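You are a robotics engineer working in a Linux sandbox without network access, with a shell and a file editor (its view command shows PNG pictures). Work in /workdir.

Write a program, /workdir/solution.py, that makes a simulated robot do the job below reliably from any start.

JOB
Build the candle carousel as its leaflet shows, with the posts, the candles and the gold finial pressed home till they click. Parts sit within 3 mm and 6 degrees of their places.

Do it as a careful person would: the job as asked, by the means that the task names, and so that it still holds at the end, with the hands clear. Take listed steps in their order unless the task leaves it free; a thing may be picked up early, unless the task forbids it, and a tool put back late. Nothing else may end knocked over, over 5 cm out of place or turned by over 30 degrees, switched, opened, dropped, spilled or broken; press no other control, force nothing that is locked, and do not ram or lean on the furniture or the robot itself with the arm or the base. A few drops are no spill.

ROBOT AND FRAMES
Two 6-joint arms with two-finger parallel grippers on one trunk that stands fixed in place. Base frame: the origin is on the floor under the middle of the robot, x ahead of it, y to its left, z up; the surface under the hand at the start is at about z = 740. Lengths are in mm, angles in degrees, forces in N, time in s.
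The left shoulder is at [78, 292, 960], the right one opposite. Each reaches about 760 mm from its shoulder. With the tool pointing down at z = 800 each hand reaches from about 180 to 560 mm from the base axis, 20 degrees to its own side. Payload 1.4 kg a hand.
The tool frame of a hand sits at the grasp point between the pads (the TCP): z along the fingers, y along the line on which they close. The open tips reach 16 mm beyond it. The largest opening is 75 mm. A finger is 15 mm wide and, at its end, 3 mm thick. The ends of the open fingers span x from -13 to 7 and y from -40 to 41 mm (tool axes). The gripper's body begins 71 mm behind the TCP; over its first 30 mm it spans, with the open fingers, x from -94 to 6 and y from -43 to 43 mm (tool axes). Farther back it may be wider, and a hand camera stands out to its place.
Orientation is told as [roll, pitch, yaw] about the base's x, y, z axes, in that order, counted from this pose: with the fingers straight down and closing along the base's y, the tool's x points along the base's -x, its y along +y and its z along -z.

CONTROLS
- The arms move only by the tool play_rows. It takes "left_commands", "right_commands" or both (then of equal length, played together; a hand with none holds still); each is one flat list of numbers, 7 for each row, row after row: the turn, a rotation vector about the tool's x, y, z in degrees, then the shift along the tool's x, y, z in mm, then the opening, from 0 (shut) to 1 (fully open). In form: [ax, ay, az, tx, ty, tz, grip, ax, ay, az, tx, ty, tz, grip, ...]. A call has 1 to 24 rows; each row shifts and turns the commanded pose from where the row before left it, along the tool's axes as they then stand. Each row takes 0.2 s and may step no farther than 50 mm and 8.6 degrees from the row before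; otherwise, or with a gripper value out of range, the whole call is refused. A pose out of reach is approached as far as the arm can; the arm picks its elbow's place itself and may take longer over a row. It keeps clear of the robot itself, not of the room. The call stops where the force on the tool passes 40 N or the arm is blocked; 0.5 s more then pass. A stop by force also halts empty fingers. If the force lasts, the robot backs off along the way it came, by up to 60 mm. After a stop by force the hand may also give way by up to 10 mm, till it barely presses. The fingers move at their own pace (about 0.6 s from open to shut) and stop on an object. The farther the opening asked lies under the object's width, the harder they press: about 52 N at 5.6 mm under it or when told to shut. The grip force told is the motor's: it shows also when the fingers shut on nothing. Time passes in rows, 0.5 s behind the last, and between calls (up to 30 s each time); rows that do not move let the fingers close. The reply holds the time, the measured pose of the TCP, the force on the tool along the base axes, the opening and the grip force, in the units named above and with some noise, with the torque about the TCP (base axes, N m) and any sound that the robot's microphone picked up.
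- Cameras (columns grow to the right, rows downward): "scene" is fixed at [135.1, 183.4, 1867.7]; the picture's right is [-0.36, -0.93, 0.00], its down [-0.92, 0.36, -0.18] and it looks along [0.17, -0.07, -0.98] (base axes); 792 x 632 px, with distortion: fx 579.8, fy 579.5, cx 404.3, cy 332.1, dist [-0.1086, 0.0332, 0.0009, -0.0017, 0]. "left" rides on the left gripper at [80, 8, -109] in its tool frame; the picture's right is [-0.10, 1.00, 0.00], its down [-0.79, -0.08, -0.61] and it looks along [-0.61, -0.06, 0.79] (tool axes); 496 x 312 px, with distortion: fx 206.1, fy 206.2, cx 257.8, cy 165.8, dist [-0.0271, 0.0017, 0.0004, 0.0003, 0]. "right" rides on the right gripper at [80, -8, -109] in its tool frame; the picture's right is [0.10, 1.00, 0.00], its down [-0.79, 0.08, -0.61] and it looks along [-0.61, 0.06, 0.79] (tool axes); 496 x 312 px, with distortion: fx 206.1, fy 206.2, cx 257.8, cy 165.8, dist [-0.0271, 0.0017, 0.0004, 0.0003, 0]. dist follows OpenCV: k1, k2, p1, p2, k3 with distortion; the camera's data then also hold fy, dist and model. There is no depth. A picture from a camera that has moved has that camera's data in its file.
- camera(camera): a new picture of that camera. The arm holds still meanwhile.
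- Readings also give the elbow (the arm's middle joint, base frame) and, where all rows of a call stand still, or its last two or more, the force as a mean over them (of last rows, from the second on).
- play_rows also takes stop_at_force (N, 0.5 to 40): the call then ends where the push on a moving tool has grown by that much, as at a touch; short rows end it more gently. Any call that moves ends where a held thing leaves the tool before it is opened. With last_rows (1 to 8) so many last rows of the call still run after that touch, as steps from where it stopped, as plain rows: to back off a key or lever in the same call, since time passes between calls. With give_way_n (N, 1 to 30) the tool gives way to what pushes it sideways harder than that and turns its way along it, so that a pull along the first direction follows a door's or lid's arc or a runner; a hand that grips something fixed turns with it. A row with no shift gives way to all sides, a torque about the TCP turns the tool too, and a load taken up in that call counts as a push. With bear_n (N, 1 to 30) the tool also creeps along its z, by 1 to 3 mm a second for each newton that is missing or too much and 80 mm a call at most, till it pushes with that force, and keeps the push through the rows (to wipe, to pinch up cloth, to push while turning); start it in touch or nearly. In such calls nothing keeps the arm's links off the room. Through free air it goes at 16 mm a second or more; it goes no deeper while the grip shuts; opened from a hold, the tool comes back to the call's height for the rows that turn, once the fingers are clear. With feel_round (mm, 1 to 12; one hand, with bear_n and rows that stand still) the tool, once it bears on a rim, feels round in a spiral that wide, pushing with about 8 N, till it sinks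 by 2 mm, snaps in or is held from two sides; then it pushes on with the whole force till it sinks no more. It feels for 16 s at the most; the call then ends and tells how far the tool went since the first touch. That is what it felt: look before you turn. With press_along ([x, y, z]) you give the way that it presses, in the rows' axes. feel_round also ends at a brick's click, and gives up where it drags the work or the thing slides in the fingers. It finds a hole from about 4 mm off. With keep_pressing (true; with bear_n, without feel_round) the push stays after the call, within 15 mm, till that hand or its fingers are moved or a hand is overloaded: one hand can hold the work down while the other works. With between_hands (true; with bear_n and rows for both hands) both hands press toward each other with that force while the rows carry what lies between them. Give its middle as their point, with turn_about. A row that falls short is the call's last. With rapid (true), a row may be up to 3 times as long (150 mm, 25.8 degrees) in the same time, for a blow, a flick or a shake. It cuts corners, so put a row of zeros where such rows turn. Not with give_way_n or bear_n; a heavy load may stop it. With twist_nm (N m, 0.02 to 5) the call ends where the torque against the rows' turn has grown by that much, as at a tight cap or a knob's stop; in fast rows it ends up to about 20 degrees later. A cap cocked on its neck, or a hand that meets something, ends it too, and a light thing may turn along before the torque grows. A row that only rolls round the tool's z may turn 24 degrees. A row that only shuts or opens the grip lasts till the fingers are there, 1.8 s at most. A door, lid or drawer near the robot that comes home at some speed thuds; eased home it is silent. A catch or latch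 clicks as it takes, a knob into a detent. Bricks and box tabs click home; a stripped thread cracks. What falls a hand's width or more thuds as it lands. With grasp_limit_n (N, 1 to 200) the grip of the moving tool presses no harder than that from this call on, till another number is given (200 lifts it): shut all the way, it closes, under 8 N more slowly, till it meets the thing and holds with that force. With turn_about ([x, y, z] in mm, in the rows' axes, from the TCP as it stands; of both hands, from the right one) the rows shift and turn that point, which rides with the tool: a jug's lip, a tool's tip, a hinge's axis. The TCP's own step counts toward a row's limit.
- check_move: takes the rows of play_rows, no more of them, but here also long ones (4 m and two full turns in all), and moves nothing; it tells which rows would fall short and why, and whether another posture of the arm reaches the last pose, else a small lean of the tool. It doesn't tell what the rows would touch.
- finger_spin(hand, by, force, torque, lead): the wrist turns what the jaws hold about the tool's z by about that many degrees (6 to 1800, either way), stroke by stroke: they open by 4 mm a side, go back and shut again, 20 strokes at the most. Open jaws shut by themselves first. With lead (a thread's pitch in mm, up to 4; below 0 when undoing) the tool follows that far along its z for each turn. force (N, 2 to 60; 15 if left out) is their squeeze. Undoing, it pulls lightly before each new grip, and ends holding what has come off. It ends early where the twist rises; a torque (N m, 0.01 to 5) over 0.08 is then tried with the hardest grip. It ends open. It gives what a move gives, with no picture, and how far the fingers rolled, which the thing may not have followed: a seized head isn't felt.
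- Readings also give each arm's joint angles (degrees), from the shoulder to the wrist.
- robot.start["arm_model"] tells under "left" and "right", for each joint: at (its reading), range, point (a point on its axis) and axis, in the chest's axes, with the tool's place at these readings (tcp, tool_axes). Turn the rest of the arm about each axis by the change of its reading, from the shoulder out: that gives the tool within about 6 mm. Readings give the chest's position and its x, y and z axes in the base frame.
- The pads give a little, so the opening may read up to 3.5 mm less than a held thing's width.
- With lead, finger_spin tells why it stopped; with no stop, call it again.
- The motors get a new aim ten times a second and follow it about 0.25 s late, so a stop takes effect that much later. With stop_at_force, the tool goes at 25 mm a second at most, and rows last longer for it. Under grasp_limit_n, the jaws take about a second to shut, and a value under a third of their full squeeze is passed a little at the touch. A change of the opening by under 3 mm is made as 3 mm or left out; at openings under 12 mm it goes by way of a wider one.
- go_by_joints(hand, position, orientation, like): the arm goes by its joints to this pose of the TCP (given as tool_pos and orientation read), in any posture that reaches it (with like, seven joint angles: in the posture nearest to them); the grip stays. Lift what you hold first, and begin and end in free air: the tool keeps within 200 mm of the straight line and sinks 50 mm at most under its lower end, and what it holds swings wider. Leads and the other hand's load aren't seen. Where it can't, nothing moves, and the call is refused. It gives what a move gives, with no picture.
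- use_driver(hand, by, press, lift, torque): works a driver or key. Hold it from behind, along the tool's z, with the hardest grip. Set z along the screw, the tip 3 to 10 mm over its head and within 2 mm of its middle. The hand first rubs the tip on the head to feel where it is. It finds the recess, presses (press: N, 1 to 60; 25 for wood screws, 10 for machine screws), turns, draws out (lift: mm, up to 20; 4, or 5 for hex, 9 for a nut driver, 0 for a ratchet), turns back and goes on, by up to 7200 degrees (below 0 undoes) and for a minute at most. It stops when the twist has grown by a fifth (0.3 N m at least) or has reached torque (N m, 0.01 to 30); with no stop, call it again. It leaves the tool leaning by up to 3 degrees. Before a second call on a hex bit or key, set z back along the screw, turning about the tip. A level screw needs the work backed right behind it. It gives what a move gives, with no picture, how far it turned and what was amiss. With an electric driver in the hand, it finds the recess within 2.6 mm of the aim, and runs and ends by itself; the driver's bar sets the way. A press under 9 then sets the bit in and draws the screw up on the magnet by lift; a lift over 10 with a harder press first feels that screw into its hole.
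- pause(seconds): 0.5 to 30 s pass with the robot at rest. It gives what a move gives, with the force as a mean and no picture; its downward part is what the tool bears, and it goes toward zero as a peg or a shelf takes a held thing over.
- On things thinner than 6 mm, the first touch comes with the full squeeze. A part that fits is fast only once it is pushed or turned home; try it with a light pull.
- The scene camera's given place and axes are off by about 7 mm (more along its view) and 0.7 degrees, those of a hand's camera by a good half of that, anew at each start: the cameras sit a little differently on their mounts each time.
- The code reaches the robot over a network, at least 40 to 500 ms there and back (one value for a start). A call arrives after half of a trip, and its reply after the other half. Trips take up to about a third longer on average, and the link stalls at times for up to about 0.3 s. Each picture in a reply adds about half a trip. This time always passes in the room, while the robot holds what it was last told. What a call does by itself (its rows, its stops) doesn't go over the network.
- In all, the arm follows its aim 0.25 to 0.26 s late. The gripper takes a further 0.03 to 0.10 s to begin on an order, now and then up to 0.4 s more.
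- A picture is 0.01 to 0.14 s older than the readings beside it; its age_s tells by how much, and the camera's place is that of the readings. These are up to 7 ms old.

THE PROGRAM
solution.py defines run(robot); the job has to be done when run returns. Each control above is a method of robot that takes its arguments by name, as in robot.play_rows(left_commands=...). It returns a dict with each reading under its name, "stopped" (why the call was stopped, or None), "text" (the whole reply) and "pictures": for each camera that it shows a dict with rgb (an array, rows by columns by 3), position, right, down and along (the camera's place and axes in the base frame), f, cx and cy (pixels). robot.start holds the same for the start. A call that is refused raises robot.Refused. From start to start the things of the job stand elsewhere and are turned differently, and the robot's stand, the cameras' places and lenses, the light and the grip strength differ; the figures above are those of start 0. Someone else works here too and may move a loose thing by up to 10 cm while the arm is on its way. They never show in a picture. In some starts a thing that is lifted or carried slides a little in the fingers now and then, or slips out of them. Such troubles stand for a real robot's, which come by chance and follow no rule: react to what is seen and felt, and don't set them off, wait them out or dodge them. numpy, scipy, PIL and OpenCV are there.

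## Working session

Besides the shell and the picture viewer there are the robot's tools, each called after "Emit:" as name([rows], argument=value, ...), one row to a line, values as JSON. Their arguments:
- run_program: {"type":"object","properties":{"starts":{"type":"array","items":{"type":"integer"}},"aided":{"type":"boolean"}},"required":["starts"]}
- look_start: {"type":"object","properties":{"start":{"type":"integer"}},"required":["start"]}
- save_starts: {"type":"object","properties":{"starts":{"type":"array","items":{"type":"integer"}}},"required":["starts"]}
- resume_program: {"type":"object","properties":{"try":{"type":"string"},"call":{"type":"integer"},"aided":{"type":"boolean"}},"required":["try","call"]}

Start 0 reads:
t: 0.0
left_tool_pos: [273.7, 194.2, 1019.2]
left_orientation: [0.3, -0.5, -0.1]
left_contact_force: [-0.8, -0.3, 0.1]
left_moment: [0.03, -0.01, 0.02]
left_opening: 74.9
left_grip_force: 0.0
left_joint angles: [22.6, 1.6, 0.0, 93.9, 84.1, 90.5, 22.5]
left_elbow: [85.0, 289.1, 1223.8]
right_tool_pos: [296.4, -405.1, 958.0]
right_orientation: [-0.5, 0.5, -0.3]
right_contact_force: [0.6, -0.4, 0.2]
right_moment: [0.0, -0.01, -0.02]
right_opening: 74.9
right_grip_force: 0.1
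right_joint angles: [-20.2, 6.5, 0.0, 102.8, 71.0, 90.7, -19.9]
right_elbow: [107.1, -317.1, 1222.0]
chest position: [0.0, 0.1, 960.1]
chest axes: [[1.0, -0.0004, 0.0], [0.0004, 1.0, 0.0], [0.0, 0.0, 1.0]]
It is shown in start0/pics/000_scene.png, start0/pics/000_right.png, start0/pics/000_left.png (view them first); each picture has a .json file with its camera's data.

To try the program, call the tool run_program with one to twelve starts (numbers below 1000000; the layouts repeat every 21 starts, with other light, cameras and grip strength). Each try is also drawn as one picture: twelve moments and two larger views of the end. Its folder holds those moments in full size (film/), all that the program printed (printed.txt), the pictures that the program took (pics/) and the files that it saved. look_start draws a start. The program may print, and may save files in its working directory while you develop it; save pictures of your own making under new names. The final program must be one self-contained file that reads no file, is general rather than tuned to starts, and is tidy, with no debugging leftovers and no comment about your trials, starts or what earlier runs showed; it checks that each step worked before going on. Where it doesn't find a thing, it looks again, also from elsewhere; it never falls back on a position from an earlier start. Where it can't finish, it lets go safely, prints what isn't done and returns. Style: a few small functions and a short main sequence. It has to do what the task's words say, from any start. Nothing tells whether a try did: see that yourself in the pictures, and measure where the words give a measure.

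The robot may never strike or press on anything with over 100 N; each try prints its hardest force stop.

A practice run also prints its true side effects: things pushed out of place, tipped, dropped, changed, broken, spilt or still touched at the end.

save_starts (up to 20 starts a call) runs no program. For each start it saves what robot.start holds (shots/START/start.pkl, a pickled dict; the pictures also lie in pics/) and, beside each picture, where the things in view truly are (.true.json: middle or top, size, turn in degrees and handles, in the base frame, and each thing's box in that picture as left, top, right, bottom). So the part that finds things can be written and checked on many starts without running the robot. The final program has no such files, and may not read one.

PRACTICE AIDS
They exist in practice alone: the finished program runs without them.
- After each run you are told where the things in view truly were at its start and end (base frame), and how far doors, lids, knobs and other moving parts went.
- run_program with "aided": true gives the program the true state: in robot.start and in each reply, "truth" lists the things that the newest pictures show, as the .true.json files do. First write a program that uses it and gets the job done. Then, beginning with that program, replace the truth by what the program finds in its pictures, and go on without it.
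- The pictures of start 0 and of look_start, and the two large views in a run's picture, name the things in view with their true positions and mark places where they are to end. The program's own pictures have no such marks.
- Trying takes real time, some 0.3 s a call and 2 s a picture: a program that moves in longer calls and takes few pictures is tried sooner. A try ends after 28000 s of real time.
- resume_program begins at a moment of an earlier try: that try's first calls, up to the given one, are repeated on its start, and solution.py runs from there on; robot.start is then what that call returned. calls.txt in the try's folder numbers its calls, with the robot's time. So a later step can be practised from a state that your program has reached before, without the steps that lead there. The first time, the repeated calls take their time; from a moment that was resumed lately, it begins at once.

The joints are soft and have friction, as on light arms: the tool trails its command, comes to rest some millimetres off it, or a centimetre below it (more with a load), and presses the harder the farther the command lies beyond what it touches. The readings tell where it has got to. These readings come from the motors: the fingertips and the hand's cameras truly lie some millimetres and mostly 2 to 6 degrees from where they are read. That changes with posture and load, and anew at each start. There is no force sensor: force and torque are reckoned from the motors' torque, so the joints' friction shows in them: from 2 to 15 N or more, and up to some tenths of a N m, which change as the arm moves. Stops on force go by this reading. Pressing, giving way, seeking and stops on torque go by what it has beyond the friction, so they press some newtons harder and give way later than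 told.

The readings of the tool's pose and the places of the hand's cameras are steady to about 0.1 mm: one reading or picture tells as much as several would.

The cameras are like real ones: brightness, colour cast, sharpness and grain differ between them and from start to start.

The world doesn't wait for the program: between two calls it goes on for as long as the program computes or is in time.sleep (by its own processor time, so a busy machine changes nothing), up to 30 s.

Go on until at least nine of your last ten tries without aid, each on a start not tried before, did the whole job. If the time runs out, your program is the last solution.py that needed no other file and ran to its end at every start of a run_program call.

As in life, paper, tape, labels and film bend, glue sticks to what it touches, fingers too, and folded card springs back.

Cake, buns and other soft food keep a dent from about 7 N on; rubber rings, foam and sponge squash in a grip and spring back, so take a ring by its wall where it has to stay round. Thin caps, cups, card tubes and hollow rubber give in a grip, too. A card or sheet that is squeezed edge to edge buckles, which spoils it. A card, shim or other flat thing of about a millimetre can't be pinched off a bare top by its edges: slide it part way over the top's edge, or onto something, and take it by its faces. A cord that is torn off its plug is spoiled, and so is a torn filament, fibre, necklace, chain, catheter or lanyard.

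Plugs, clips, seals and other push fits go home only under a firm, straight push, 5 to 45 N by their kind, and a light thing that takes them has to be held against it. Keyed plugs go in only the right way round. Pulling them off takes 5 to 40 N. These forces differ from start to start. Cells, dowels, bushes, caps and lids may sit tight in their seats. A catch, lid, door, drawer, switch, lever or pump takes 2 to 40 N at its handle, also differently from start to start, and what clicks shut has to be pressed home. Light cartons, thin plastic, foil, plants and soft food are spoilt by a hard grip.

```bash
cd /workdir; ls -laR . | head -50; cat start0/pics/*.json; nproc; free -g; python3 -V; python3 -c "import cv2, scipy, numpy; print(cv2.__version__, scipy.__version__, numpy.__version__)"; pip list 2>/dev/null
```

```text
.:
total 16
drwxr-xr-x  4 agent agent 4096 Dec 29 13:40 .
drwxr-xr-x 22 root  root  4096 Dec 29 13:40 ..
drwxr-xr-x  2 agent agent 4096 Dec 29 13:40 pics
drwxr-xr-x  3 agent agent 4096 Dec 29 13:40 start0

./pics:
total 8
drwxr-xr-x 2 agent agent 4096 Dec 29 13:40 .
drwxr-xr-x 4 agent agent 4096 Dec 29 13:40 ..

./start0:
total 12
drwxr-xr-x 3 agent agent 4096 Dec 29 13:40 .
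drwxr-xr-x 4 agent agent 4096 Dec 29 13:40 ..
drwxr-xr-x 2 agent agent 4096 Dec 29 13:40 pics

./start0/pics:
total 1248
drwxr-xr-x 2 agent agent   4096 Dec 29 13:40 .
drwxr-xr-x 3 agent agent   4096 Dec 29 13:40 ..
-rw-r--r-- 1 agent agent    272 Jan  1  1970 000_left.json
-rw-r--r-- 1 agent agent 251280 Jan  1  1970 000_left.png
-rw-r--r-- 1 agent agent    276 Jan  1  1970 000_right.json
-rw-r--r-- 1 agent agent 246830 Jan  1  1970 000_right.png
-rw-r--r-- 1 agent agent    275 Jan  1  1970 000_scene.json
-rw-r--r-- 1 agent agent 751704 Jan  1  1970 000_scene.png
{"position": [192.7, 201.5, 1128.6], "right": [0.0995, 0.9951, 0.006], "down": [0.7818, -0.0819, 0.6182], "along": [0.6156, -0.0568, -0.786], "f": 206.1, "cx": 257.8, "cy": 165.8, "fy": 206.2, "dist": [-0.0271, 0.0017, 0.0004, 0.0003, 0], "model": "radial", "age_s": 0.05}{"position": [216.6, -411.8, 1068.5], "right": [-0.0915, 0.9958, -0.0086], "down": [0.7936, 0.0781, 0.6034], "along": [0.6016, 0.0484, -0.7974], "f": 206.1, "cx": 257.8, "cy": 165.8, "fy": 206.2, "dist": [-0.0271, 0.0017, 0.0004, 0.0003, 0], "model": "radial", "age_s": 0.043}{"position": [135.1, 183.4, 1867.7], "right": [-0.3613, -0.9324, 0.0], "down": [-0.9165, 0.3552, -0.184], "along": [0.1716, -0.0665, -0.9829], "f": 579.8, "cx": 404.3, "cy": 332.1, "fy": 579.5, "dist": [-0.1086, 0.0332, 0.0009, -0.0017, 0], "model": "radial", "age_s": 0.034}2
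               total        used        free      shared  buff/cache   available
Mem:               3           0           3           0           0           3
Swap:              0           0           0
Python 3.13.15
4.12.0 1.16.1 2.3.5
```

View /workdir/start0/pics/000_scene.png

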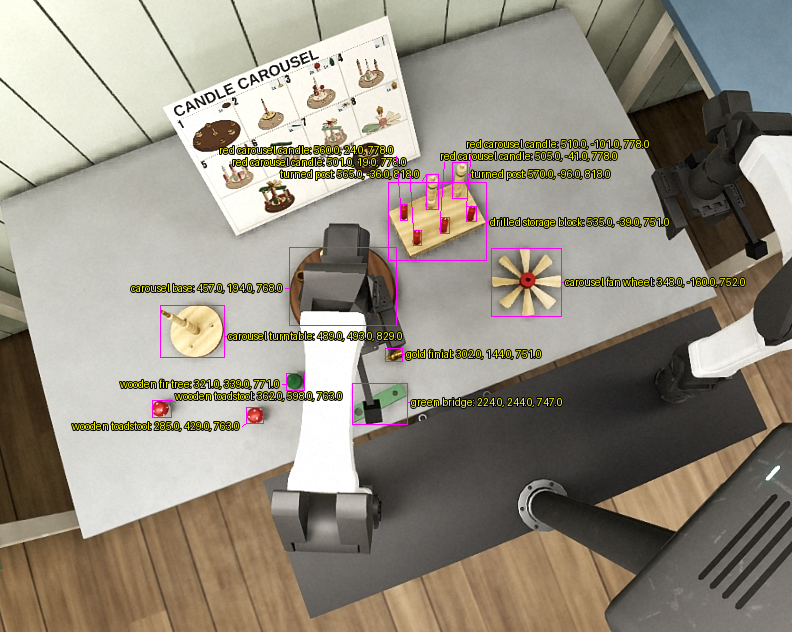

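View /workdir/start0/pics/000_right.png

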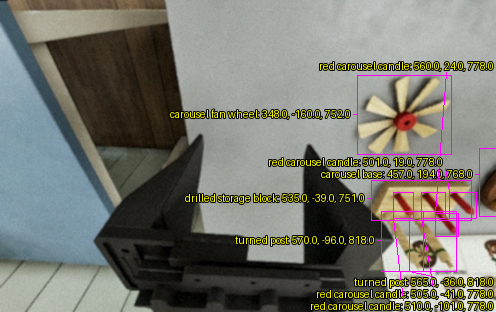

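View /workdir/start0/pics/000_left.png

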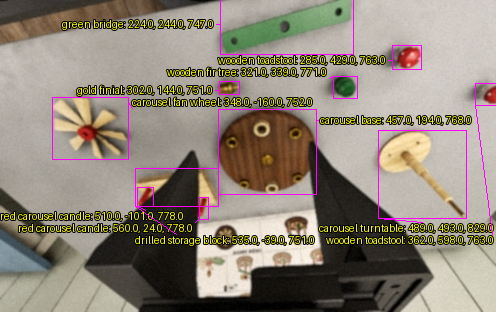

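Emit:
save_starts(starts=[0,1,2,3,4,5,6,7,8,9,10,11,12,13,14,15,16,17,18,19])

```text
shots/0: start.pkl, pics/000_scene.true.json, pics/000_right.true.json, pics/000_left.true.json
shots/1: start.pkl, pics/000_scene.true.json, pics/000_right.true.json, pics/000_left.true.json
shots/2: start.pkl, pics/000_scene.true.json, pics/000_right.true.json, pics/000_left.true.json
shots/3: start.pkl, pics/000_scene.true.json, pics/000_right.true.json, pics/000_left.true.json
shots/4: start.pkl, pics/000_scene.true.json, pics/000_right.true.json, pics/000_left.true.json
shots/5: start.pkl, pics/000_scene.true.json, pics/000_right.true.json, pics/000_left.true.json
shots/6: start.pkl, pics/000_scene.true.json, pics/000_right.true.json, pics/000_left.true.json
shots/7: start.pkl, pics/000_scene.true.json, pics/000_right.true.json, pics/000_left.true.json
shots/8: start.pkl, pics/000_scene.true.json, pics/000_right.true.json, pics/000_left.true.json
shots/9: start.pkl, pics/000_scene.true.json, pics/000_right.true.json, pics/000_left.true.json
shots/10: start.pkl, pics/000_scene.true.json, pics/000_right.true.json, pics/000_left.true.json
shots/11: start.pkl, pics/000_scene.true.json, pics/000_right.true.json, pics/000_left.true.json
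shots/12: start.pkl, pics/000_scene.true.json, pics/000_right.true.json, pics/000_left.true.json
shots/13: start.pkl, pics/000_scene.true.json, pics/000_right.true.json, pics/000_left.true.json
shots/14: start.pkl, pics/000_scene.true.json, pics/000_right.true.json, pics/000_left.true.json
shots/15: start.pkl, pics/000_scene.true.json, pics/000_right.true.json, pics/000_left.true.json
shots/16: start.pkl, pics/000_scene.true.json, pics/000_right.true.json, pics/000_left.true.json
shots/17: start.pkl, pics/000_scene.true.json, pics/000_right.true.json, pics/000_left.true.json
shots/18: start.pkl, pics/000_scene.true.json, pics/000_right.true.json, pics/000_left.true.json
shots/19: start.pkl, pics/000_scene.true.json, pics/000_right.true.json, pics/000_left.true.json
```

```bash
cd /workdir; ls shots/0 shots/0/pics; cat shots/0/pics/000_scene.true.json; python3 -c "
import pickle
d=pickle.load(open('shots/0/start.pkl','rb'))
for k,v in d.items():
    if k=='pictures':
        for c,p in v.items(): print(c,{a:(b.shape if a=='rgb' else b) for a,b in p.items()})
    else: print(k,':',v)
"
```

```text
shots/0:
pics
start.pkl

shots/0/pics:
000_left.json
000_left.png
000_left.true.json
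000_right.json
000_right.png
000_right.true.json
000_scene.json
000_scene.png
000_scene.true.json
{"time_s": 0.0, "things": [{"name": "carousel base", "centre": [457.0, 194.0, 768.0], "size": [210.0, 210.0, 57.0], "yaw": -178.0, "tilt": 0, "foot_top_z": [740.0, 797.0], "box": [289, 247, 396, 325]}, {"name": "carousel turntable", "centre": [489.0, 493.0, 829.0], "size": [106.0, 106.0, 179.0], "yaw": 116.0, "tilt": 0, "foot_top_z": [740.0, 919.0], "box": [160, 305, 224, 357]}, {"name": "wooden fir tree", "centre": [321.0, 339.0, 771.0], "size": [31.0, 31.0, 62.0], "yaw": 141.0, "tilt": 0, "foot_top_z": [740.0, 802.0], "box": [286, 373, 304, 390]}, {"name": "wooden toadstool", "centre": [285.0, 429.0, 763.0], "size": [31.0, 31.0, 46.0], "yaw": 177.0, "tilt": 0, "foot_top_z": [740.0, 786.0], "box": [246, 407, 263, 423]}, {"name": "wooden toadstool", "centre": [362.0, 598.0, 763.0], "size": [31.0, 31.0, 46.0], "yaw": 77.0, "tilt": 0, "foot_top_z": [740.0, 786.0], "box": [152, 400, 171, 417]}, {"name": "green bridge", "centre": [224.0, 244.0, 747.0], "size": [192.0, 28.0, 14.0], "yaw": -84.0, "tilt": 0, "foot_top_z": [740.0, 754.0], "box": [352, 383, 407, 424]}, {"name": "carousel fan wheel", "centre": [348.0, -160.0, 752.0], "size": [140.0, 140.0, 24.0], "yaw": -65.0, "tilt": 0, "foot_top_z": [740.0, 764.0], "box": [491, 248, 561, 316]}, {"name": "turned post", "centre": [565.0, -36.0, 818.0], "size": [18.0, 18.0, 146.0], "yaw": -86.0, "tilt": 0, "foot_top_z": [745.0, 891.0], "box": [426, 174, 438, 209]}, {"name": "turned post", "centre": [570.0, -96.0, 818.0], "size": [18.0, 18.0, 146.0], "yaw": -86.0, "tilt": 0, "foot_top_z": [745.0, 891.0], "box": [452, 162, 467, 198]}, {"name": "red carousel candle", "centre": [501.0, 19.0, 778.0], "size": [14.0, 14.0, 66.0], "yaw": -86.0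, "tilt": 0, "foot_top_z": [745.0, 811.0], "box": [413, 230, 421, 245]}, {"name": "red carousel candle", "centre": [505.0, -41.0, 778.0], "size": [14.0, 14.0, 66.0], "yaw": -86.0, "tilt": 0, "foot_top_z": [745.0, 811.0], "box": [440, 217, 449, 233]}, {"name": "red carousel candle", "centre": [510.0, -101.0, 778.0], "size": [14.0, 14.0, 66.0], "yaw": -86.0, "tilt": 0, "foot_top_z": [745.0, 811.0], "box": [466, 206, 476, 221]}, {"name": "red carousel candle", "centre": [560.0, 24.0, 778.0], "size": [14.0, 14.0, 66.0], "yaw": -86.0, "tilt": 0, "foot_top_z": [745.0, 811.0], "box": [400, 204, 407, 220]}, {"name": "gold finial", "centre": [302.0, 144.0, 751.0], "size": [22.0, 22.0, 34.0], "yaw": -91.0, "tilt": 84, "foot_top_z": [739.0, 764.0], "box": [385, 348, 402, 361]}, {"name": "drilled storage block", "centre": [535.0, -39.0, 751.0], "size": [170.0, 104.0, 23.0], "yaw": -86.0, "tilt": 0, "foot_top_z": [740.0, 763.0], "box": [388, 182, 486, 260]}]}stopped : None
text : t: 0.0
left_tool_pos: [273.7, 194.2, 1019.2]
left_orientation: [0.3, -0.5, -0.1]
left_contact_force: [-0.8, -0.3, 0.1]
left_moment: [0.03, -0.01, 0.02]
left_opening: 74.9
left_grip_force: 0.0
left_joint angles: [22.6, 1.6, 0.0, 93.9, 84.1, 90.5, 22.5]
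left_elbow: [85.0, 289.1, 1223.8]
right_tool_pos: [296.4, -405.1, 958.0]
right_orientation: [-0.5, 0.5, -0.3]
right_contact_force: [0.6, -0.4, 0.2]
right_moment: [0.0, -0.01, -0.02]
right_opening: 74.9
right_grip_force: 0.1
right_joint angles: [-20.2, 6.5, 0.0, 102.8, 71.0, 90.7, -19.9]
right_elbow: [107.1, -317.1, 1222.0]
chest position: [0.0, 0.1, 960.1]
chest axes: [[1.0, -0.0004, 0.0], [0.0004, 1.0, 0.0], [0.0, 0.0, 1.0]]
t : 0.0
left_tool_pos : [273.7, 194.2, 1019.2]
left_orientation : [0.3, -0.5, -0.1]
left_contact_force : [-0.8, -0.3, 0.1]
left_moment : [0.03, -0.01, 0.02]
left_opening : 74.9
left_grip_force : 0.0
left_joint angles : [22.6, 1.6, 0.0, 93.9, 84.1, 90.5, 22.5]
left_elbow : [85.0, 289.1, 1223.8]
right_tool_pos : [296.4, -405.1, 958.0]
right_orientation : [-0.5, 0.5, -0.3]
right_contact_force : [0.6, -0.4, 0.2]
right_moment : [0.0, -0.01, -0.02]
right_opening : 74.9
right_grip_force : 0.1
right_joint angles : [-20.2, 6.5, 0.0, 102.8, 71.0, 90.7, -19.9]
right_elbow : [107.1, -317.1, 1222.0]
chest position : [0.0, 0.1, 960.1]
chest axes : [[1.0, -0.0004, 0.0], [0.0004, 1.0, 0.0], [0.0, 0.0, 1.0]]
scene {'position': array([ 135.1,  183.4, 1867.7]), 'right': array([-0.3613, -0.9324,  0.    ]), 'down': array([-0.9165,  0.3552, -0.184 ]), 'along': array([ 0.1716, -0.0665, -0.9829]), 'f': 579.8, 'cx': 404.3, 'cy': 332.1, 'fy': 579.5, 'dist': array([-0.1086,  0.0332,  0.0009, -0.0017,  0.    ]), 'model': 'radial', 'age_s': 0.034, 'rgb': (632, 792, 3)}
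right {'position': array([ 216.6, -411.8, 1068.5]), 'right': array([-0.0915,  0.9958, -0.0086]), 'down': array([0.7936, 0.0781, 0.6034]), 'along': array([ 0.6016,  0.0484, -0.7974]), 'f': 206.1, 'cx': 257.8, 'cy': 165.8, 'fy': 206.2, 'dist': array([-0.0271,  0.0017,  0.0004,  0.0003,  0.    ]), 'model': 'radial', 'age_s': 0.043, 'rgb': (312, 496, 3)}
left {'position': array([ 192.7,  201.5, 1128.6]), 'right': array([0.0995, 0.9951, 0.006 ]), 'down': array([ 0.7818, -0.0819,  0.6182]), 'along': array([ 0.6156, -0.0568, -0.786 ]), 'f': 206.1, 'cx': 257.8, 'cy': 165.8, 'fy': 206.2, 'dist': array([-0.0271,  0.0017,  0.0004,  0.0003,  0.    ]), 'model': 'radial', 'age_s': 0.05, 'rgb': (312, 496, 3)}
arm_model : {'left': {'at': [22.61, 1.63, 0.0, 93.94, 84.11, 90.5, 22.54], 'range': [[-148.0, 173.0], [-88.0, 118.0], [0.0, 0.0], [2.0, 175.0], [-88.0, 88.0], [2.0, 178.0], [-118.0, 118.0]], 'point': [[60.0, 300.0, -40.9], [78.5, 292.3, 0.0], [78.5, 292.3, 0.0], [85.4, 289.4, 263.9], [315.8, 193.4, 299.9], [352.7, 178.1, 226.1], [316.6, 193.5, 190.6]], 'axis': [[0.0, 0.0, -1.0], [0.3844, 0.9232, 0.0], [0.0, 0.0, 0.0], [0.3844, 0.9232, 0.0], [0.3844, 0.9232, 0.0], [0.9231, -0.3844, 0.0057], [-0.0086, -0.0059, 0.9999]], 'slides': [False, False, False, False, False, False, False], 'tcp': [273.7, 194.3, 59.2], 'tool_axes': [[-1.0, 0.0012, -0.0086], [0.0011, 1.0, 0.0059], [0.0086, 0.0059, -0.9999]]}, 'right': {'at': [-20.17, 6.49, 0.0, 102.81, 71.04, 90.67, -19.86], 'range': [[-148.0, 173.0], [-88.0, 118.0], [0.0, 0.0], [2.0, 175.0], [-88.0, 88.0], [2.0, 178.0], [-118.0, 118.0]], 'point': [[60.0, -300.0, -40.9], [78.8, -306.9, 0.0], [78.8, -306.9, 0.0], [106.8, -317.2, 262.3], [342.5, -403.7, 238.0], [379.1, -417.2, 163.7], [341.7, -403.9, 128.7]], 'axis': [[0.0, 0.0, 1.0], [0.3448, 0.9387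, 0.0], [0.0, 0.0, 0.0], [0.3448, 0.9387, 0.0], [0.3448, 0.9387, 0.0], [-0.9387, 0.3448, 0.0059], [-0.0096, -0.009, -0.9999]], 'slides': [False, False, False, False, False, False, False], 'tcp': [296.4, -404.9, -1.9], 'tool_axes': [[-0.9999, 0.0054, 0.0096], [0.0053, 0.9999, -0.0091], [-0.0096, -0.009, -0.9999]]}}
```

Emit:
save_starts(starts=[20,21,22,23,24,25,26,27,28,29,30,31,32,33,34,35,36,37,38,39])

```text
shots/20: start.pkl, pics/000_scene.true.json, pics/000_right.true.json, pics/000_left.true.json
shots/21: start.pkl, pics/000_scene.true.json, pics/000_right.true.json, pics/000_left.true.json
shots/22: start.pkl, pics/000_scene.true.json, pics/000_right.true.json, pics/000_left.true.json
shots/23: start.pkl, pics/000_scene.true.json, pics/000_right.true.json, pics/000_left.true.json
shots/24: start.pkl, pics/000_scene.true.json, pics/000_right.true.json, pics/000_left.true.json
shots/25: start.pkl, pics/000_scene.true.json, pics/000_right.true.json, pics/000_left.true.json
shots/26: start.pkl, pics/000_scene.true.json, pics/000_right.true.json, pics/000_left.true.json
shots/27: start.pkl, pics/000_scene.true.json, pics/000_right.true.json, pics/000_left.true.json
shots/28: start.pkl, pics/000_scene.true.json, pics/000_right.true.json, pics/000_left.true.json
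shots/29: start.pkl, pics/000_scene.true.json, pics/000_right.true.json, pics/000_left.true.json
shots/30: start.pkl, pics/000_scene.true.json, pics/000_right.true.json, pics/000_left.true.json
shots/31: start.pkl, pics/000_scene.true.json, pics/000_right.true.json, pics/000_left.true.json
shots/32: start.pkl, pics/000_scene.true.json, pics/000_right.true.json, pics/000_left.true.json
shots/33: start.pkl, pics/000_scene.true.json, pics/000_right.true.json, pics/000_left.true.json
shots/34: start.pkl, pics/000_scene.true.json, pics/000_right.true.json, pics/000_left.true.json
shots/35: start.pkl, pics/000_scene.true.json, pics/000_right.true.json, pics/000_left.true.json
shots/36: start.pkl, pics/000_scene.true.json, pics/000_right.true.json, pics/000_left.true.json
shots/37: start.pkl, pics/000_scene.true.json, pics/000_right.true.json, pics/000_left.true.json
shots/38: start.pkl, pics/000_scene.true.json, pics/000_right.true.json, pics/000_left.true.json
shots/39: start.pkl, pics/000_scene.true.json, pics/000_right.true.json, pics/000_left.true.json
```

```bash
cd /workdir; mkdir -p v; cat > mont.py <<'E'
import sys, cv2, numpy as np
def mont(ims, cols, out):
    h=max(i.shape[0] for i in ims); w=max(i.shape[1] for i in ims)
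    rows=(len(ims)+cols-1)//cols
    M=np.zeros((rows*h,cols*w,3),np.uint8)
    for k,i in enumerate(ims):
        M[k//cols*h:k//cols*h+i.shape[0],k%cols*w:k%cols*w+i.shape[1]]=i
    cv2.imwrite(out,M)
if __name__=='__main__':
    out=sys.argv[1]; cols=int(sys.argv[2]); s=float(sys.argv[3])
    ims=[]
    for f in sys.argv[4:]:
        i=cv2.imread(f); i=cv2.resize(i,None,fx=s,fy=s,interpolation=cv2.INTER_CUBIC if s>1 else cv2.INTER_AREA)
        cv2.putText(i,'/'.join(f.split('/')[-3:]),(3,12),0,0.4,(0,255,255),1)
        ims.append(i)
    mont(ims,cols,out)
E
python3 mont.py v/a.png 3 0.8 shots/{0,1,2,3,4,5}/pics/000_scene.png
python3 - <<'E'
import cv2
i=cv2.imread('/workdir/shots/0/pics/000_scene.png')
cv2.imwrite('/workdir/v/b.png',cv2.resize(i[10:270,150:520],None,fx=4,fy=4,interpolation=cv2.INTER_CUBIC))
E
```

```text
(no output)
```

View /workdir/v/a.png

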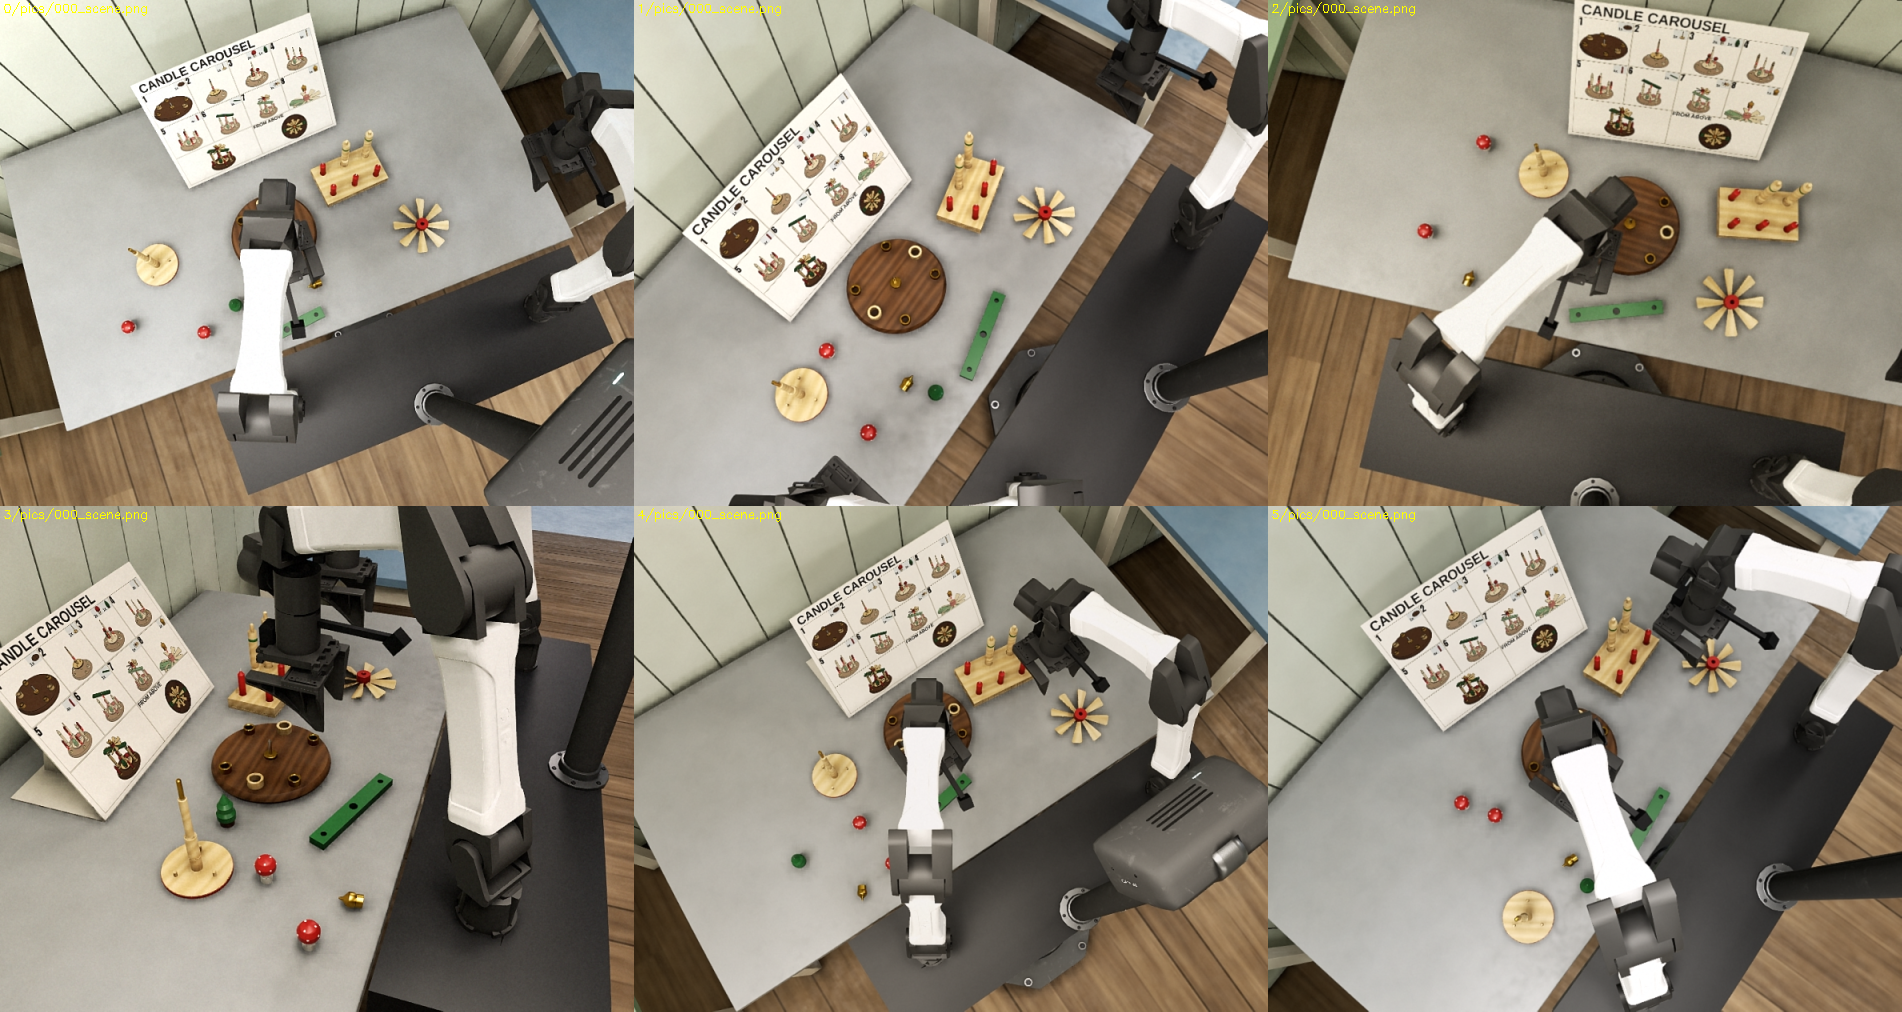

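View /workdir/v/b.png

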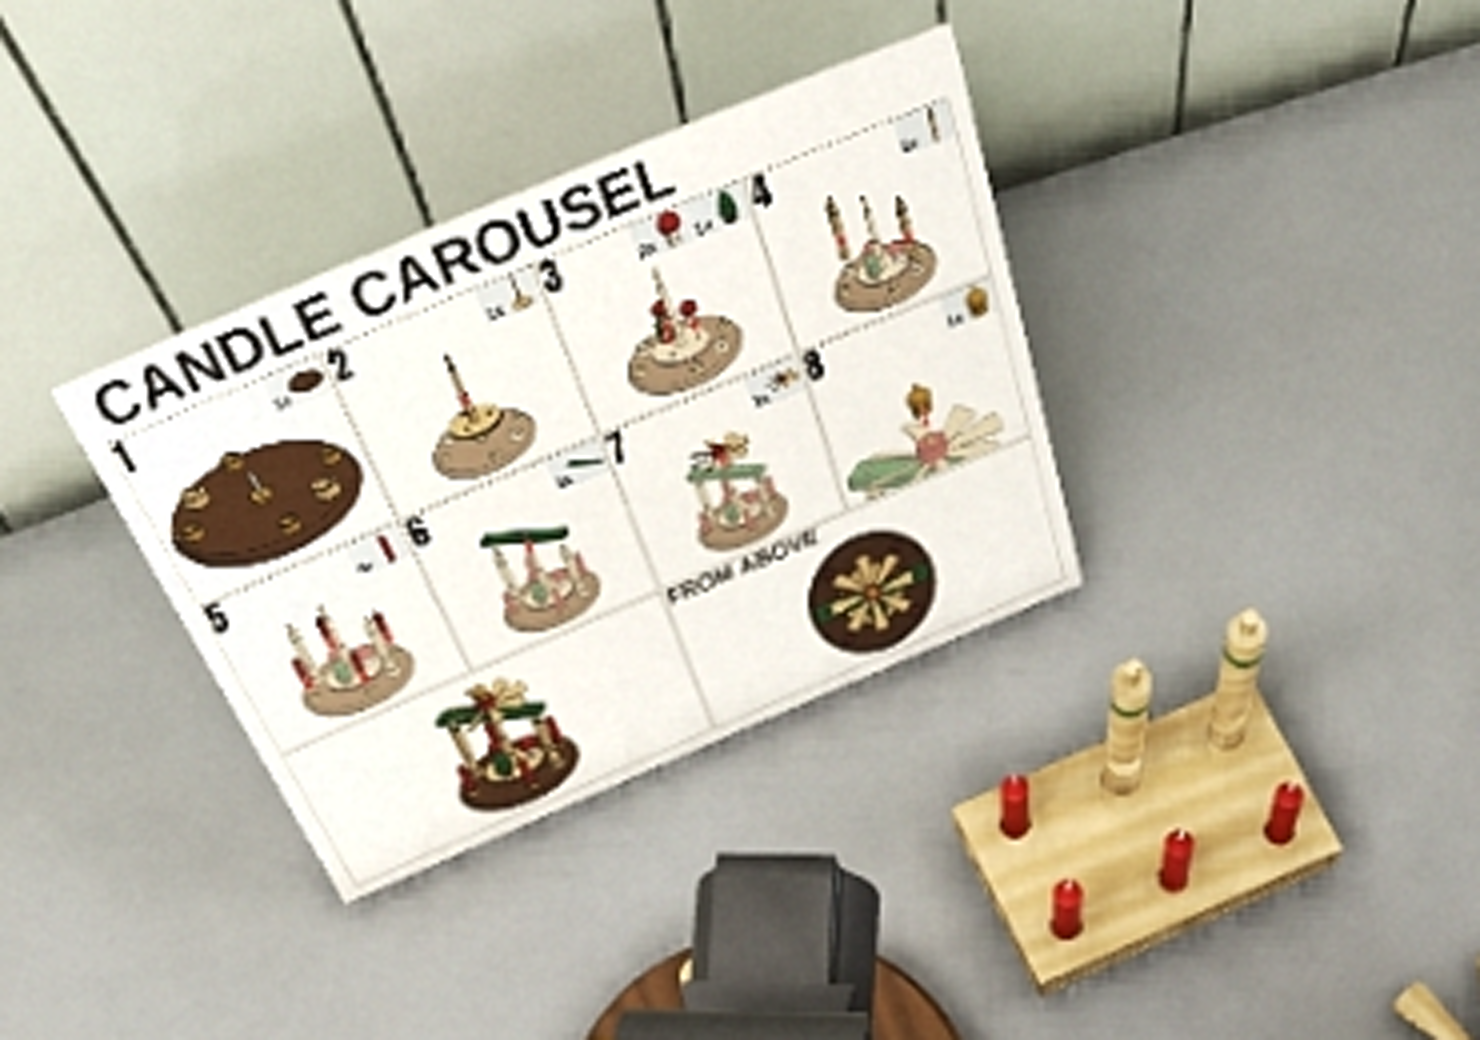

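```bash
cd /workdir; cat > tab.py <<'E'
import json,pickle,glob,numpy as np
short={'carousel base':'base','carousel turntable':'tt','wooden fir tree':'tree','wooden toadstool':'toad','green bridge':'br','carousel fan wheel':'fan','turned post':'post','red carousel candle':'cand','gold finial':'fin','drilled storage block':'blk'}
for s in range(23):
    th={}
    for c in ('scene','left','right'):
        for t in json.load(open(f'shots/{s}/pics/000_{c}.true.json'))['things']:
            th[(t['name'],tuple(t['centre']))]=t
    d=pickle.load(open(f'shots/{s}/start.pkl','rb'))
    sc=d['pictures']['scene']
    print(s,'cam',sc['position'].round(),sc['along'].round(2),round(sc['f']),'L',np.round(d['left_tool_pos']),'R',np.round(d['right_tool_pos']))
    print('   ',' '.join(f"{short.get(t['name'],t['name'])}({t['centre'][0]:.0f},{t['centre'][1]:.0f}"+(f",{t['yaw']:.0f}" if short.get(t['name']) in('base','br','blk','fin') else '')+(f",t{t['tilt']}" if t['tilt'] else '')+")" for t in sorted(th.values(),key=lambda t:t['name']) if short.get(t['name']) not in ('cand','post')), 'z',set(t['foot_top_z'][0] for t in th.values()))
E
python3 tab.py
python3 - <<'E'
import json,collections
S=collections.defaultdict(set)
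for s in range(40):
    for t in json.load(open(f'/workdir/shots/{s}/pics/000_scene.true.json'))['things']:
        S[t['name']].add(tuple(t['size']))
for k,v in S.items(): print(k,v)
E
```

```text
0 cam [ 135.  183. 1868.] [ 0.17 -0.07 -0.98] 580 L [ 274.  194. 1019.] R [ 296. -405.  958.]
    base(457,194,-178) fan(348,-160) tt(489,493) blk(535,-39,-86) fin(302,144,-91,t84) br(224,244,-84) tree(321,339) toad(285,429) toad(362,598) z {745.0, 739.0, 740.0}
1 cam [ 200.  324. 1800.] [ 0.2  -0.29 -0.94] 645 L [255. 474. 999.] R [ 271. -453.  959.]
    base(507,104,-86) fan(337,-223) tt(522,398) blk(502,-170,-75) fin(363,254,90,t84) br(295,86,103) tree(304,239) toad(363,376) toad(530,300) z {745.0, 739.0, 740.0}
2 cam [ 228.   73. 1856.] [ 0.13  0.03 -0.99] 677 L [316. 109. 963.] R [ 264. -466. 1005.]
    base(489,36,-93) fan(372,-201) tt(562,237) fin(311,339,166,t84) br(306,27,107) tree(382,192) toad(385,447) toad(597,373) z {745.0, 739.0, 740.0}
3 cam [ 110.  730. 1401.] [ 0.24 -0.73 -0.64] 730 L [314. 105. 962.] R [ 341. -199.  961.]
    base(451,-2,-87) fan(367,-321) tt(463,260) blk(547,-227,-93) fin(232,249,-168,t84) br(279,70,70) tree(464,156) toad(265,329) toad(360,243) z {745.0, 739.0, 740.0}
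4 cam [  25.  269. 2128.] [ 0.24 -0.16 -0.96] 773 L [320. 100. 962.] R [ 364. -221.  962.]
    base(494,31,92) fan(321,-298) carousel leaflet(738,-29) tt(520,276) blk(527,-186,-96) fin(248,364,-29,t84) br(324,111,101) tree(386,446) toad(264,272) toad(383,285) z {745.0, 739.0, 740.0}
5 cam [ 224.  229. 1799.] [ 0.15 -0.2  -0.97] 622 L [323.  82. 963.] R [ 327. -272.  962.]
    base(457,0,112) fan(318,-373) tt(310,332) blk(499,-258,-87) fin(310,192,-108,t84) br(227,41,-84) tree(250,209) toad(492,209) toad(566,231) z {745.0, 739.0, 740.0}
6 cam [ -328. -1346.  1756.] [ 0.41  0.72 -0.56] 794 L [292. 412. 958.] R [ 315. -237. 1018.]
    base(465,-50,-90) fan(422,-461) tt(476,180) blk(584,-271,-94) fin(287,56,159,t84) br(317,-92,98) tree(386,-190) toad(456,292) toad(629,108) z {745.0, 739.0, 740.0}
7 cam [ 154.  251. 1762.] [ 0.21 -0.2  -0.96] 556 L [336. 204. 961.] R [ 281. -442.  982.]
    base(483,98,-96) fan(357,-118) tt(451,311) fin(631,272,-157,t84) br(299,229,103) tree(313,406) toad(416,430) toad(593,378) z {745.0, 739.0, 740.0}
8 cam [ 160.   16. 1852.] [ 0.2  -0.01 -0.98] 612 L [ 325.  223. 1014.] R [ 293. -418.  984.]
    base(499,221,-82) fan(315,-88) tt(538,420) blk(517,-36,-105) fin(278,382,92,t84) br(307,52,0) tree(420,427) toad(344,188) toad(431,526) z {745.0, 739.0, 740.0}
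9 cam [ 292. -351. 1752.] [ 0.16  0.32 -0.93] 544 L [319. 101. 962.] R [ 362. -243.  961.]
    base(465,-50,-90) fan(353,-292) tt(516,185) blk(581,-289,-89) fin(402,175,-99,t84) br(298,61,-72) tree(275,241) toad(427,355) toad(339,207) z {745.0, 739.0, 740.0}
10 cam [ 275.  220. 1732.] [ 0.19 -0.19 -0.96] 645 L [310. 120. 986.] R [ 349. -183.  961.]
    base(489,42,-104) fan(441,-206) tt(549,316) blk(599,-199,-93) fin(577,216,51,t84) br(290,150,-65) tree(276,287) toad(441,286) toad(416,223) z {745.0, 739.0, 740.0}
11 cam [ 113.  -95. 1866.] [ 0.24  0.16 -0.96] 600 L [300. 150. 998.] R [ 262. -462.  960.]
    base(463,62,-92) fan(352,-227) tt(492,313) fin(366,243,60,t84) br(306,70,-92) tree(352,299) toad(312,372) toad(264,213) z {745.0, 739.0, 740.0}
12 cam [  60.  331. 2119.] [ 0.21 -0.16 -0.96] 794 L [ 283.  180. 1027.] R [ 288. -422.  983.]
    base(460,135,-83) fan(347,-111) tt(555,373) fin(372,298,80,t84) br(265,152,-60) tree(279,329) toad(401,458) toad(343,474) z {745.0, 739.0, 740.0}
13 cam [ 201.   86. 1822.] [ 0.21 -0.16 -0.96] 664 L [267.  51. 963.] R [ 242. -487.  961.]
    base(495,21,-72) fan(349,-264) tt(516,248) blk(545,-248,-98) fin(321,200,142,t84) br(307,51,91) tree(281,-99) toad(332,265) toad(502,396) z {745.0, 739.0, 740.0}
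14 cam [  89.  -92. 1840.] [ 0.22  0.07 -0.97] 593 L [309. 124. 963.] R [ 261. -464.  960.]
    base(456,72,95) fan(243,-207) tt(502,338) blk(469,-180,-70) fin(273,348,-108,t84) br(246,160,-84) tree(476,451) toad(266,297) toad(349,260) z {745.0, 739.0, 740.0}
15 cam [ 329.  855. 1395.] [ 0.13 -0.77 -0.62] 672 L [ 301.  152. 1006.] R [ 271. -454.  961.]
    base(530,78,-101) fan(364,-225) tt(475,316) blk(569,-181,-106) fin(390,299,95,t84) br(318,99,77) tree(301,323) toad(472,466) toad(336,249) z {745.0, 739.0, 740.0}
16 cam [ 185.  285. 1758.] [ 0.19 -0.31 -0.93] 603 L [304. 134. 963.] R [ 338. -204.  962.]
    base(540,27,96) fan(291,-260) tt(490,220) blk(572,-232,-81) fin(277,16,36,t84) br(412,-222,87) tree(351,268) toad(556,340) toad(367,185) z {745.0, 739.0, 740.0}
17 cam [ 309.    3. 1811.] [ 0.18 -0.12 -0.98] 625 L [305. 384. 962.] R [ 268. -289.  962.]
    base(560,-59,89) fan(395,-314) tt(599,223) blk(570,-321,-89) fin(451,197,-118,t84) br(381,9,101) tree(532,101) toad(397,-154) toad(451,101) z {745.0, 739.0, 740.0}
18 cam [ -46.  914. 1725.] [ 0.35 -0.63 -0.69] 794 L [321. 102. 962.] R [ 342. -195.  961.]
    base(480,42,-88) fan(400,-170) carousel leaflet(726,158) tt(531,332) blk(600,-185,-95) fin(368,210,-144,t84) br(293,120,74) tree(303,252) toad(450,191) toad(364,452) z {745.0, 739.0, 740.0}
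19 cam [ 186.  342. 1834.] [ 0.16 -0.17 -0.97] 640 L [339. 204. 962.] R [ 292. -413.  960.]
    base(453,197,-88) fan(380,-181) carousel leaflet(718,297) tt(490,395) blk(555,-49,-95) fin(227,534,1,t84) br(225,70,81) tree(297,225) toad(384,403) toad(332,467) z {745.0, 739.0, 740.0}
20 cam [  44.  331. 1826.] [ 0.26 -0.22 -0.94] 648 L [334. 210. 963.] R [ 286. -429.  985.]
    base(462,160,-100) fan(294,-202) carousel leaflet(719,35) tt(478,396) blk(515,-102,-93) fin(353,-41,174,t84) br(279,160,106) tree(339,455) toad(338,384) toad(503,532) z {745.0, 739.0, 740.0}
21 cam [  80.  -32. 1846.] [ 0.29  0.07 -0.95] 619 L [ 214.  510. 1005.] R [ 297. -405.  985.]
    base(457,194,-178) fan(348,-160) tt(489,493) fin(302,144,-91,t84) br(224,244,-84) tree(321,339) toad(285,429) toad(362,598) z {745.0, 739.0, 740.0}
22 cam [-475. -952. 2048.] [ 0.49  0.54 -0.68] 794 L [307. 126. 962.] R [ 270. -453.  959.]
    base(507,104,-86) fan(337,-223) carousel leaflet(734,87) tt(522,398) blk(502,-170,-75) fin(363,254,90,t84) br(295,86,103) tree(304,239) toad(363,376) toad(530,300) z {745.0, 739.0, 740.0}
carousel base {(210.0, 210.0, 57.0)}
carousel turntable {(106.0, 106.0, 179.0)}
wooden fir tree {(31.0, 31.0, 62.0)}
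wooden toadstool {(31.0, 31.0, 46.0)}
green bridge {(192.0, 28.0, 14.0)}
carousel fan wheel {(140.0, 140.0, 24.0)}
turned post {(18.0, 18.0, 146.0)}
red carousel candle {(14.0, 14.0, 66.0)}
gold finial {(22.0, 22.0, 34.0)}
drilled storage block {(170.0, 104.0, 23.0)}
carousel leaflet {(420.0, 193.0, 265.0)}
```

```bash
cd /workdir; python3 mont.py v/a.png 3 0.8 shots/{6,15,17,18,22,8}/pics/000_scene.png; python3 - <<'E'
import pickle,numpy as np
for s in range(23,40):
    d=pickle.load(open(f'/workdir/shots/{s}/start.pkl','rb'))
    sc=d['pictures']['scene']
    print(s,sc['position'].round(),sc['along'].round(2),round(sc['f']),sc['rgb'].shape, [ (round(d['pictures'][h]['f']),round(d['pictures'][h]['cx']),round(d['pictures'][h]['cy']),d['pictures'][h]['rgb'].shape) for h in ('left','right')])
E
```

```text
23 [ 190.  326. 1792.] [ 0.14 -0.22 -0.96] 546 (632, 792, 3) [(206, 258, 166, (312, 496, 3)), (206, 258, 166, (312, 496, 3))]
24 [ 203.  244. 1831.] [ 0.15 -0.15 -0.98] 521 (632, 792, 3) [(206, 258, 166, (312, 496, 3)), (206, 258, 166, (312, 496, 3))]
25 [ 190.  -61. 1846.] [ 0.15  0.01 -0.99] 621 (632, 792, 3) [(206, 258, 166, (312, 496, 3)), (206, 258, 166, (312, 496, 3))]
26 [ 219.  144. 1824.] [ 0.12 -0.16 -0.98] 565 (632, 792, 3) [(206, 258, 166, (312, 496, 3)), (206, 258, 166, (312, 496, 3))]
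27 [ 134.   -4. 2169.] [ 0.26 -0.07 -0.96] 794 (632, 792, 3) [(206, 258, 166, (312, 496, 3)), (206, 258, 166, (312, 496, 3))]
28 [ 168.  227. 1770.] [ 0.27 -0.2  -0.94] 675 (632, 792, 3) [(206, 258, 166, (312, 496, 3)), (206, 258, 166, (312, 496, 3))]
29 [ 139. -133. 1827.] [ 0.29  0.16 -0.94] 600 (632, 792, 3) [(206, 258, 166, (312, 496, 3)), (206, 258, 166, (312, 496, 3))]
30 [ 402. -703. 1589.] [ 0.1   0.68 -0.72] 675 (632, 792, 3) [(206, 258, 166, (312, 496, 3)), (206, 258, 166, (312, 496, 3))]
31 [  31. -477. 1640.] [ 0.35  0.46 -0.82] 586 (632, 792, 3) [(206, 258, 166, (312, 496, 3)), (206, 258, 166, (312, 496, 3))]
32 [ 248.  330. 1827.] [ 0.14 -0.21 -0.97] 530 (632, 792, 3) [(206, 258, 166, (312, 496, 3)), (206, 258, 166, (312, 496, 3))]
33 [ -68. -207. 2091.] [ 0.34  0.22 -0.91] 794 (632, 792, 3) [(206, 258, 166, (312, 496, 3)), (206, 258, 166, (312, 496, 3))]
34 [ 246.  162. 1777.] [ 0.15 -0.22 -0.97] 691 (632, 792, 3) [(206, 258, 166, (312, 496, 3)), (206, 258, 166, (312, 496, 3))]
35 [ 147.  -85. 1854.] [ 0.16  0.06 -0.99] 576 (632, 792, 3) [(206, 258, 166, (312, 496, 3)), (206, 258, 166, (312, 496, 3))]
36 [ 272.  213. 1852.] [ 0.07 -0.11 -0.99] 527 (632, 792, 3) [(206, 258, 166, (312, 496, 3)), (206, 258, 166, (312, 496, 3))]
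37 [ 267. -305. 1803.] [ 0.21  0.25 -0.94] 567 (632, 792, 3) [(206, 258, 166, (312, 496, 3)), (206, 258, 166, (312, 496, 3))]
38 [ 220.   70. 1789.] [ 0.17 -0.12 -0.98] 625 (632, 792, 3) [(206, 258, 166, (312, 496, 3)), (206, 258, 166, (312, 496, 3))]
39 [ 192. -119. 1826.] [ 0.22  0.1  -0.97] 674 (632, 792, 3) [(206, 258, 166, (312, 496, 3)), (206, 258, 166, (312, 496, 3))]
```

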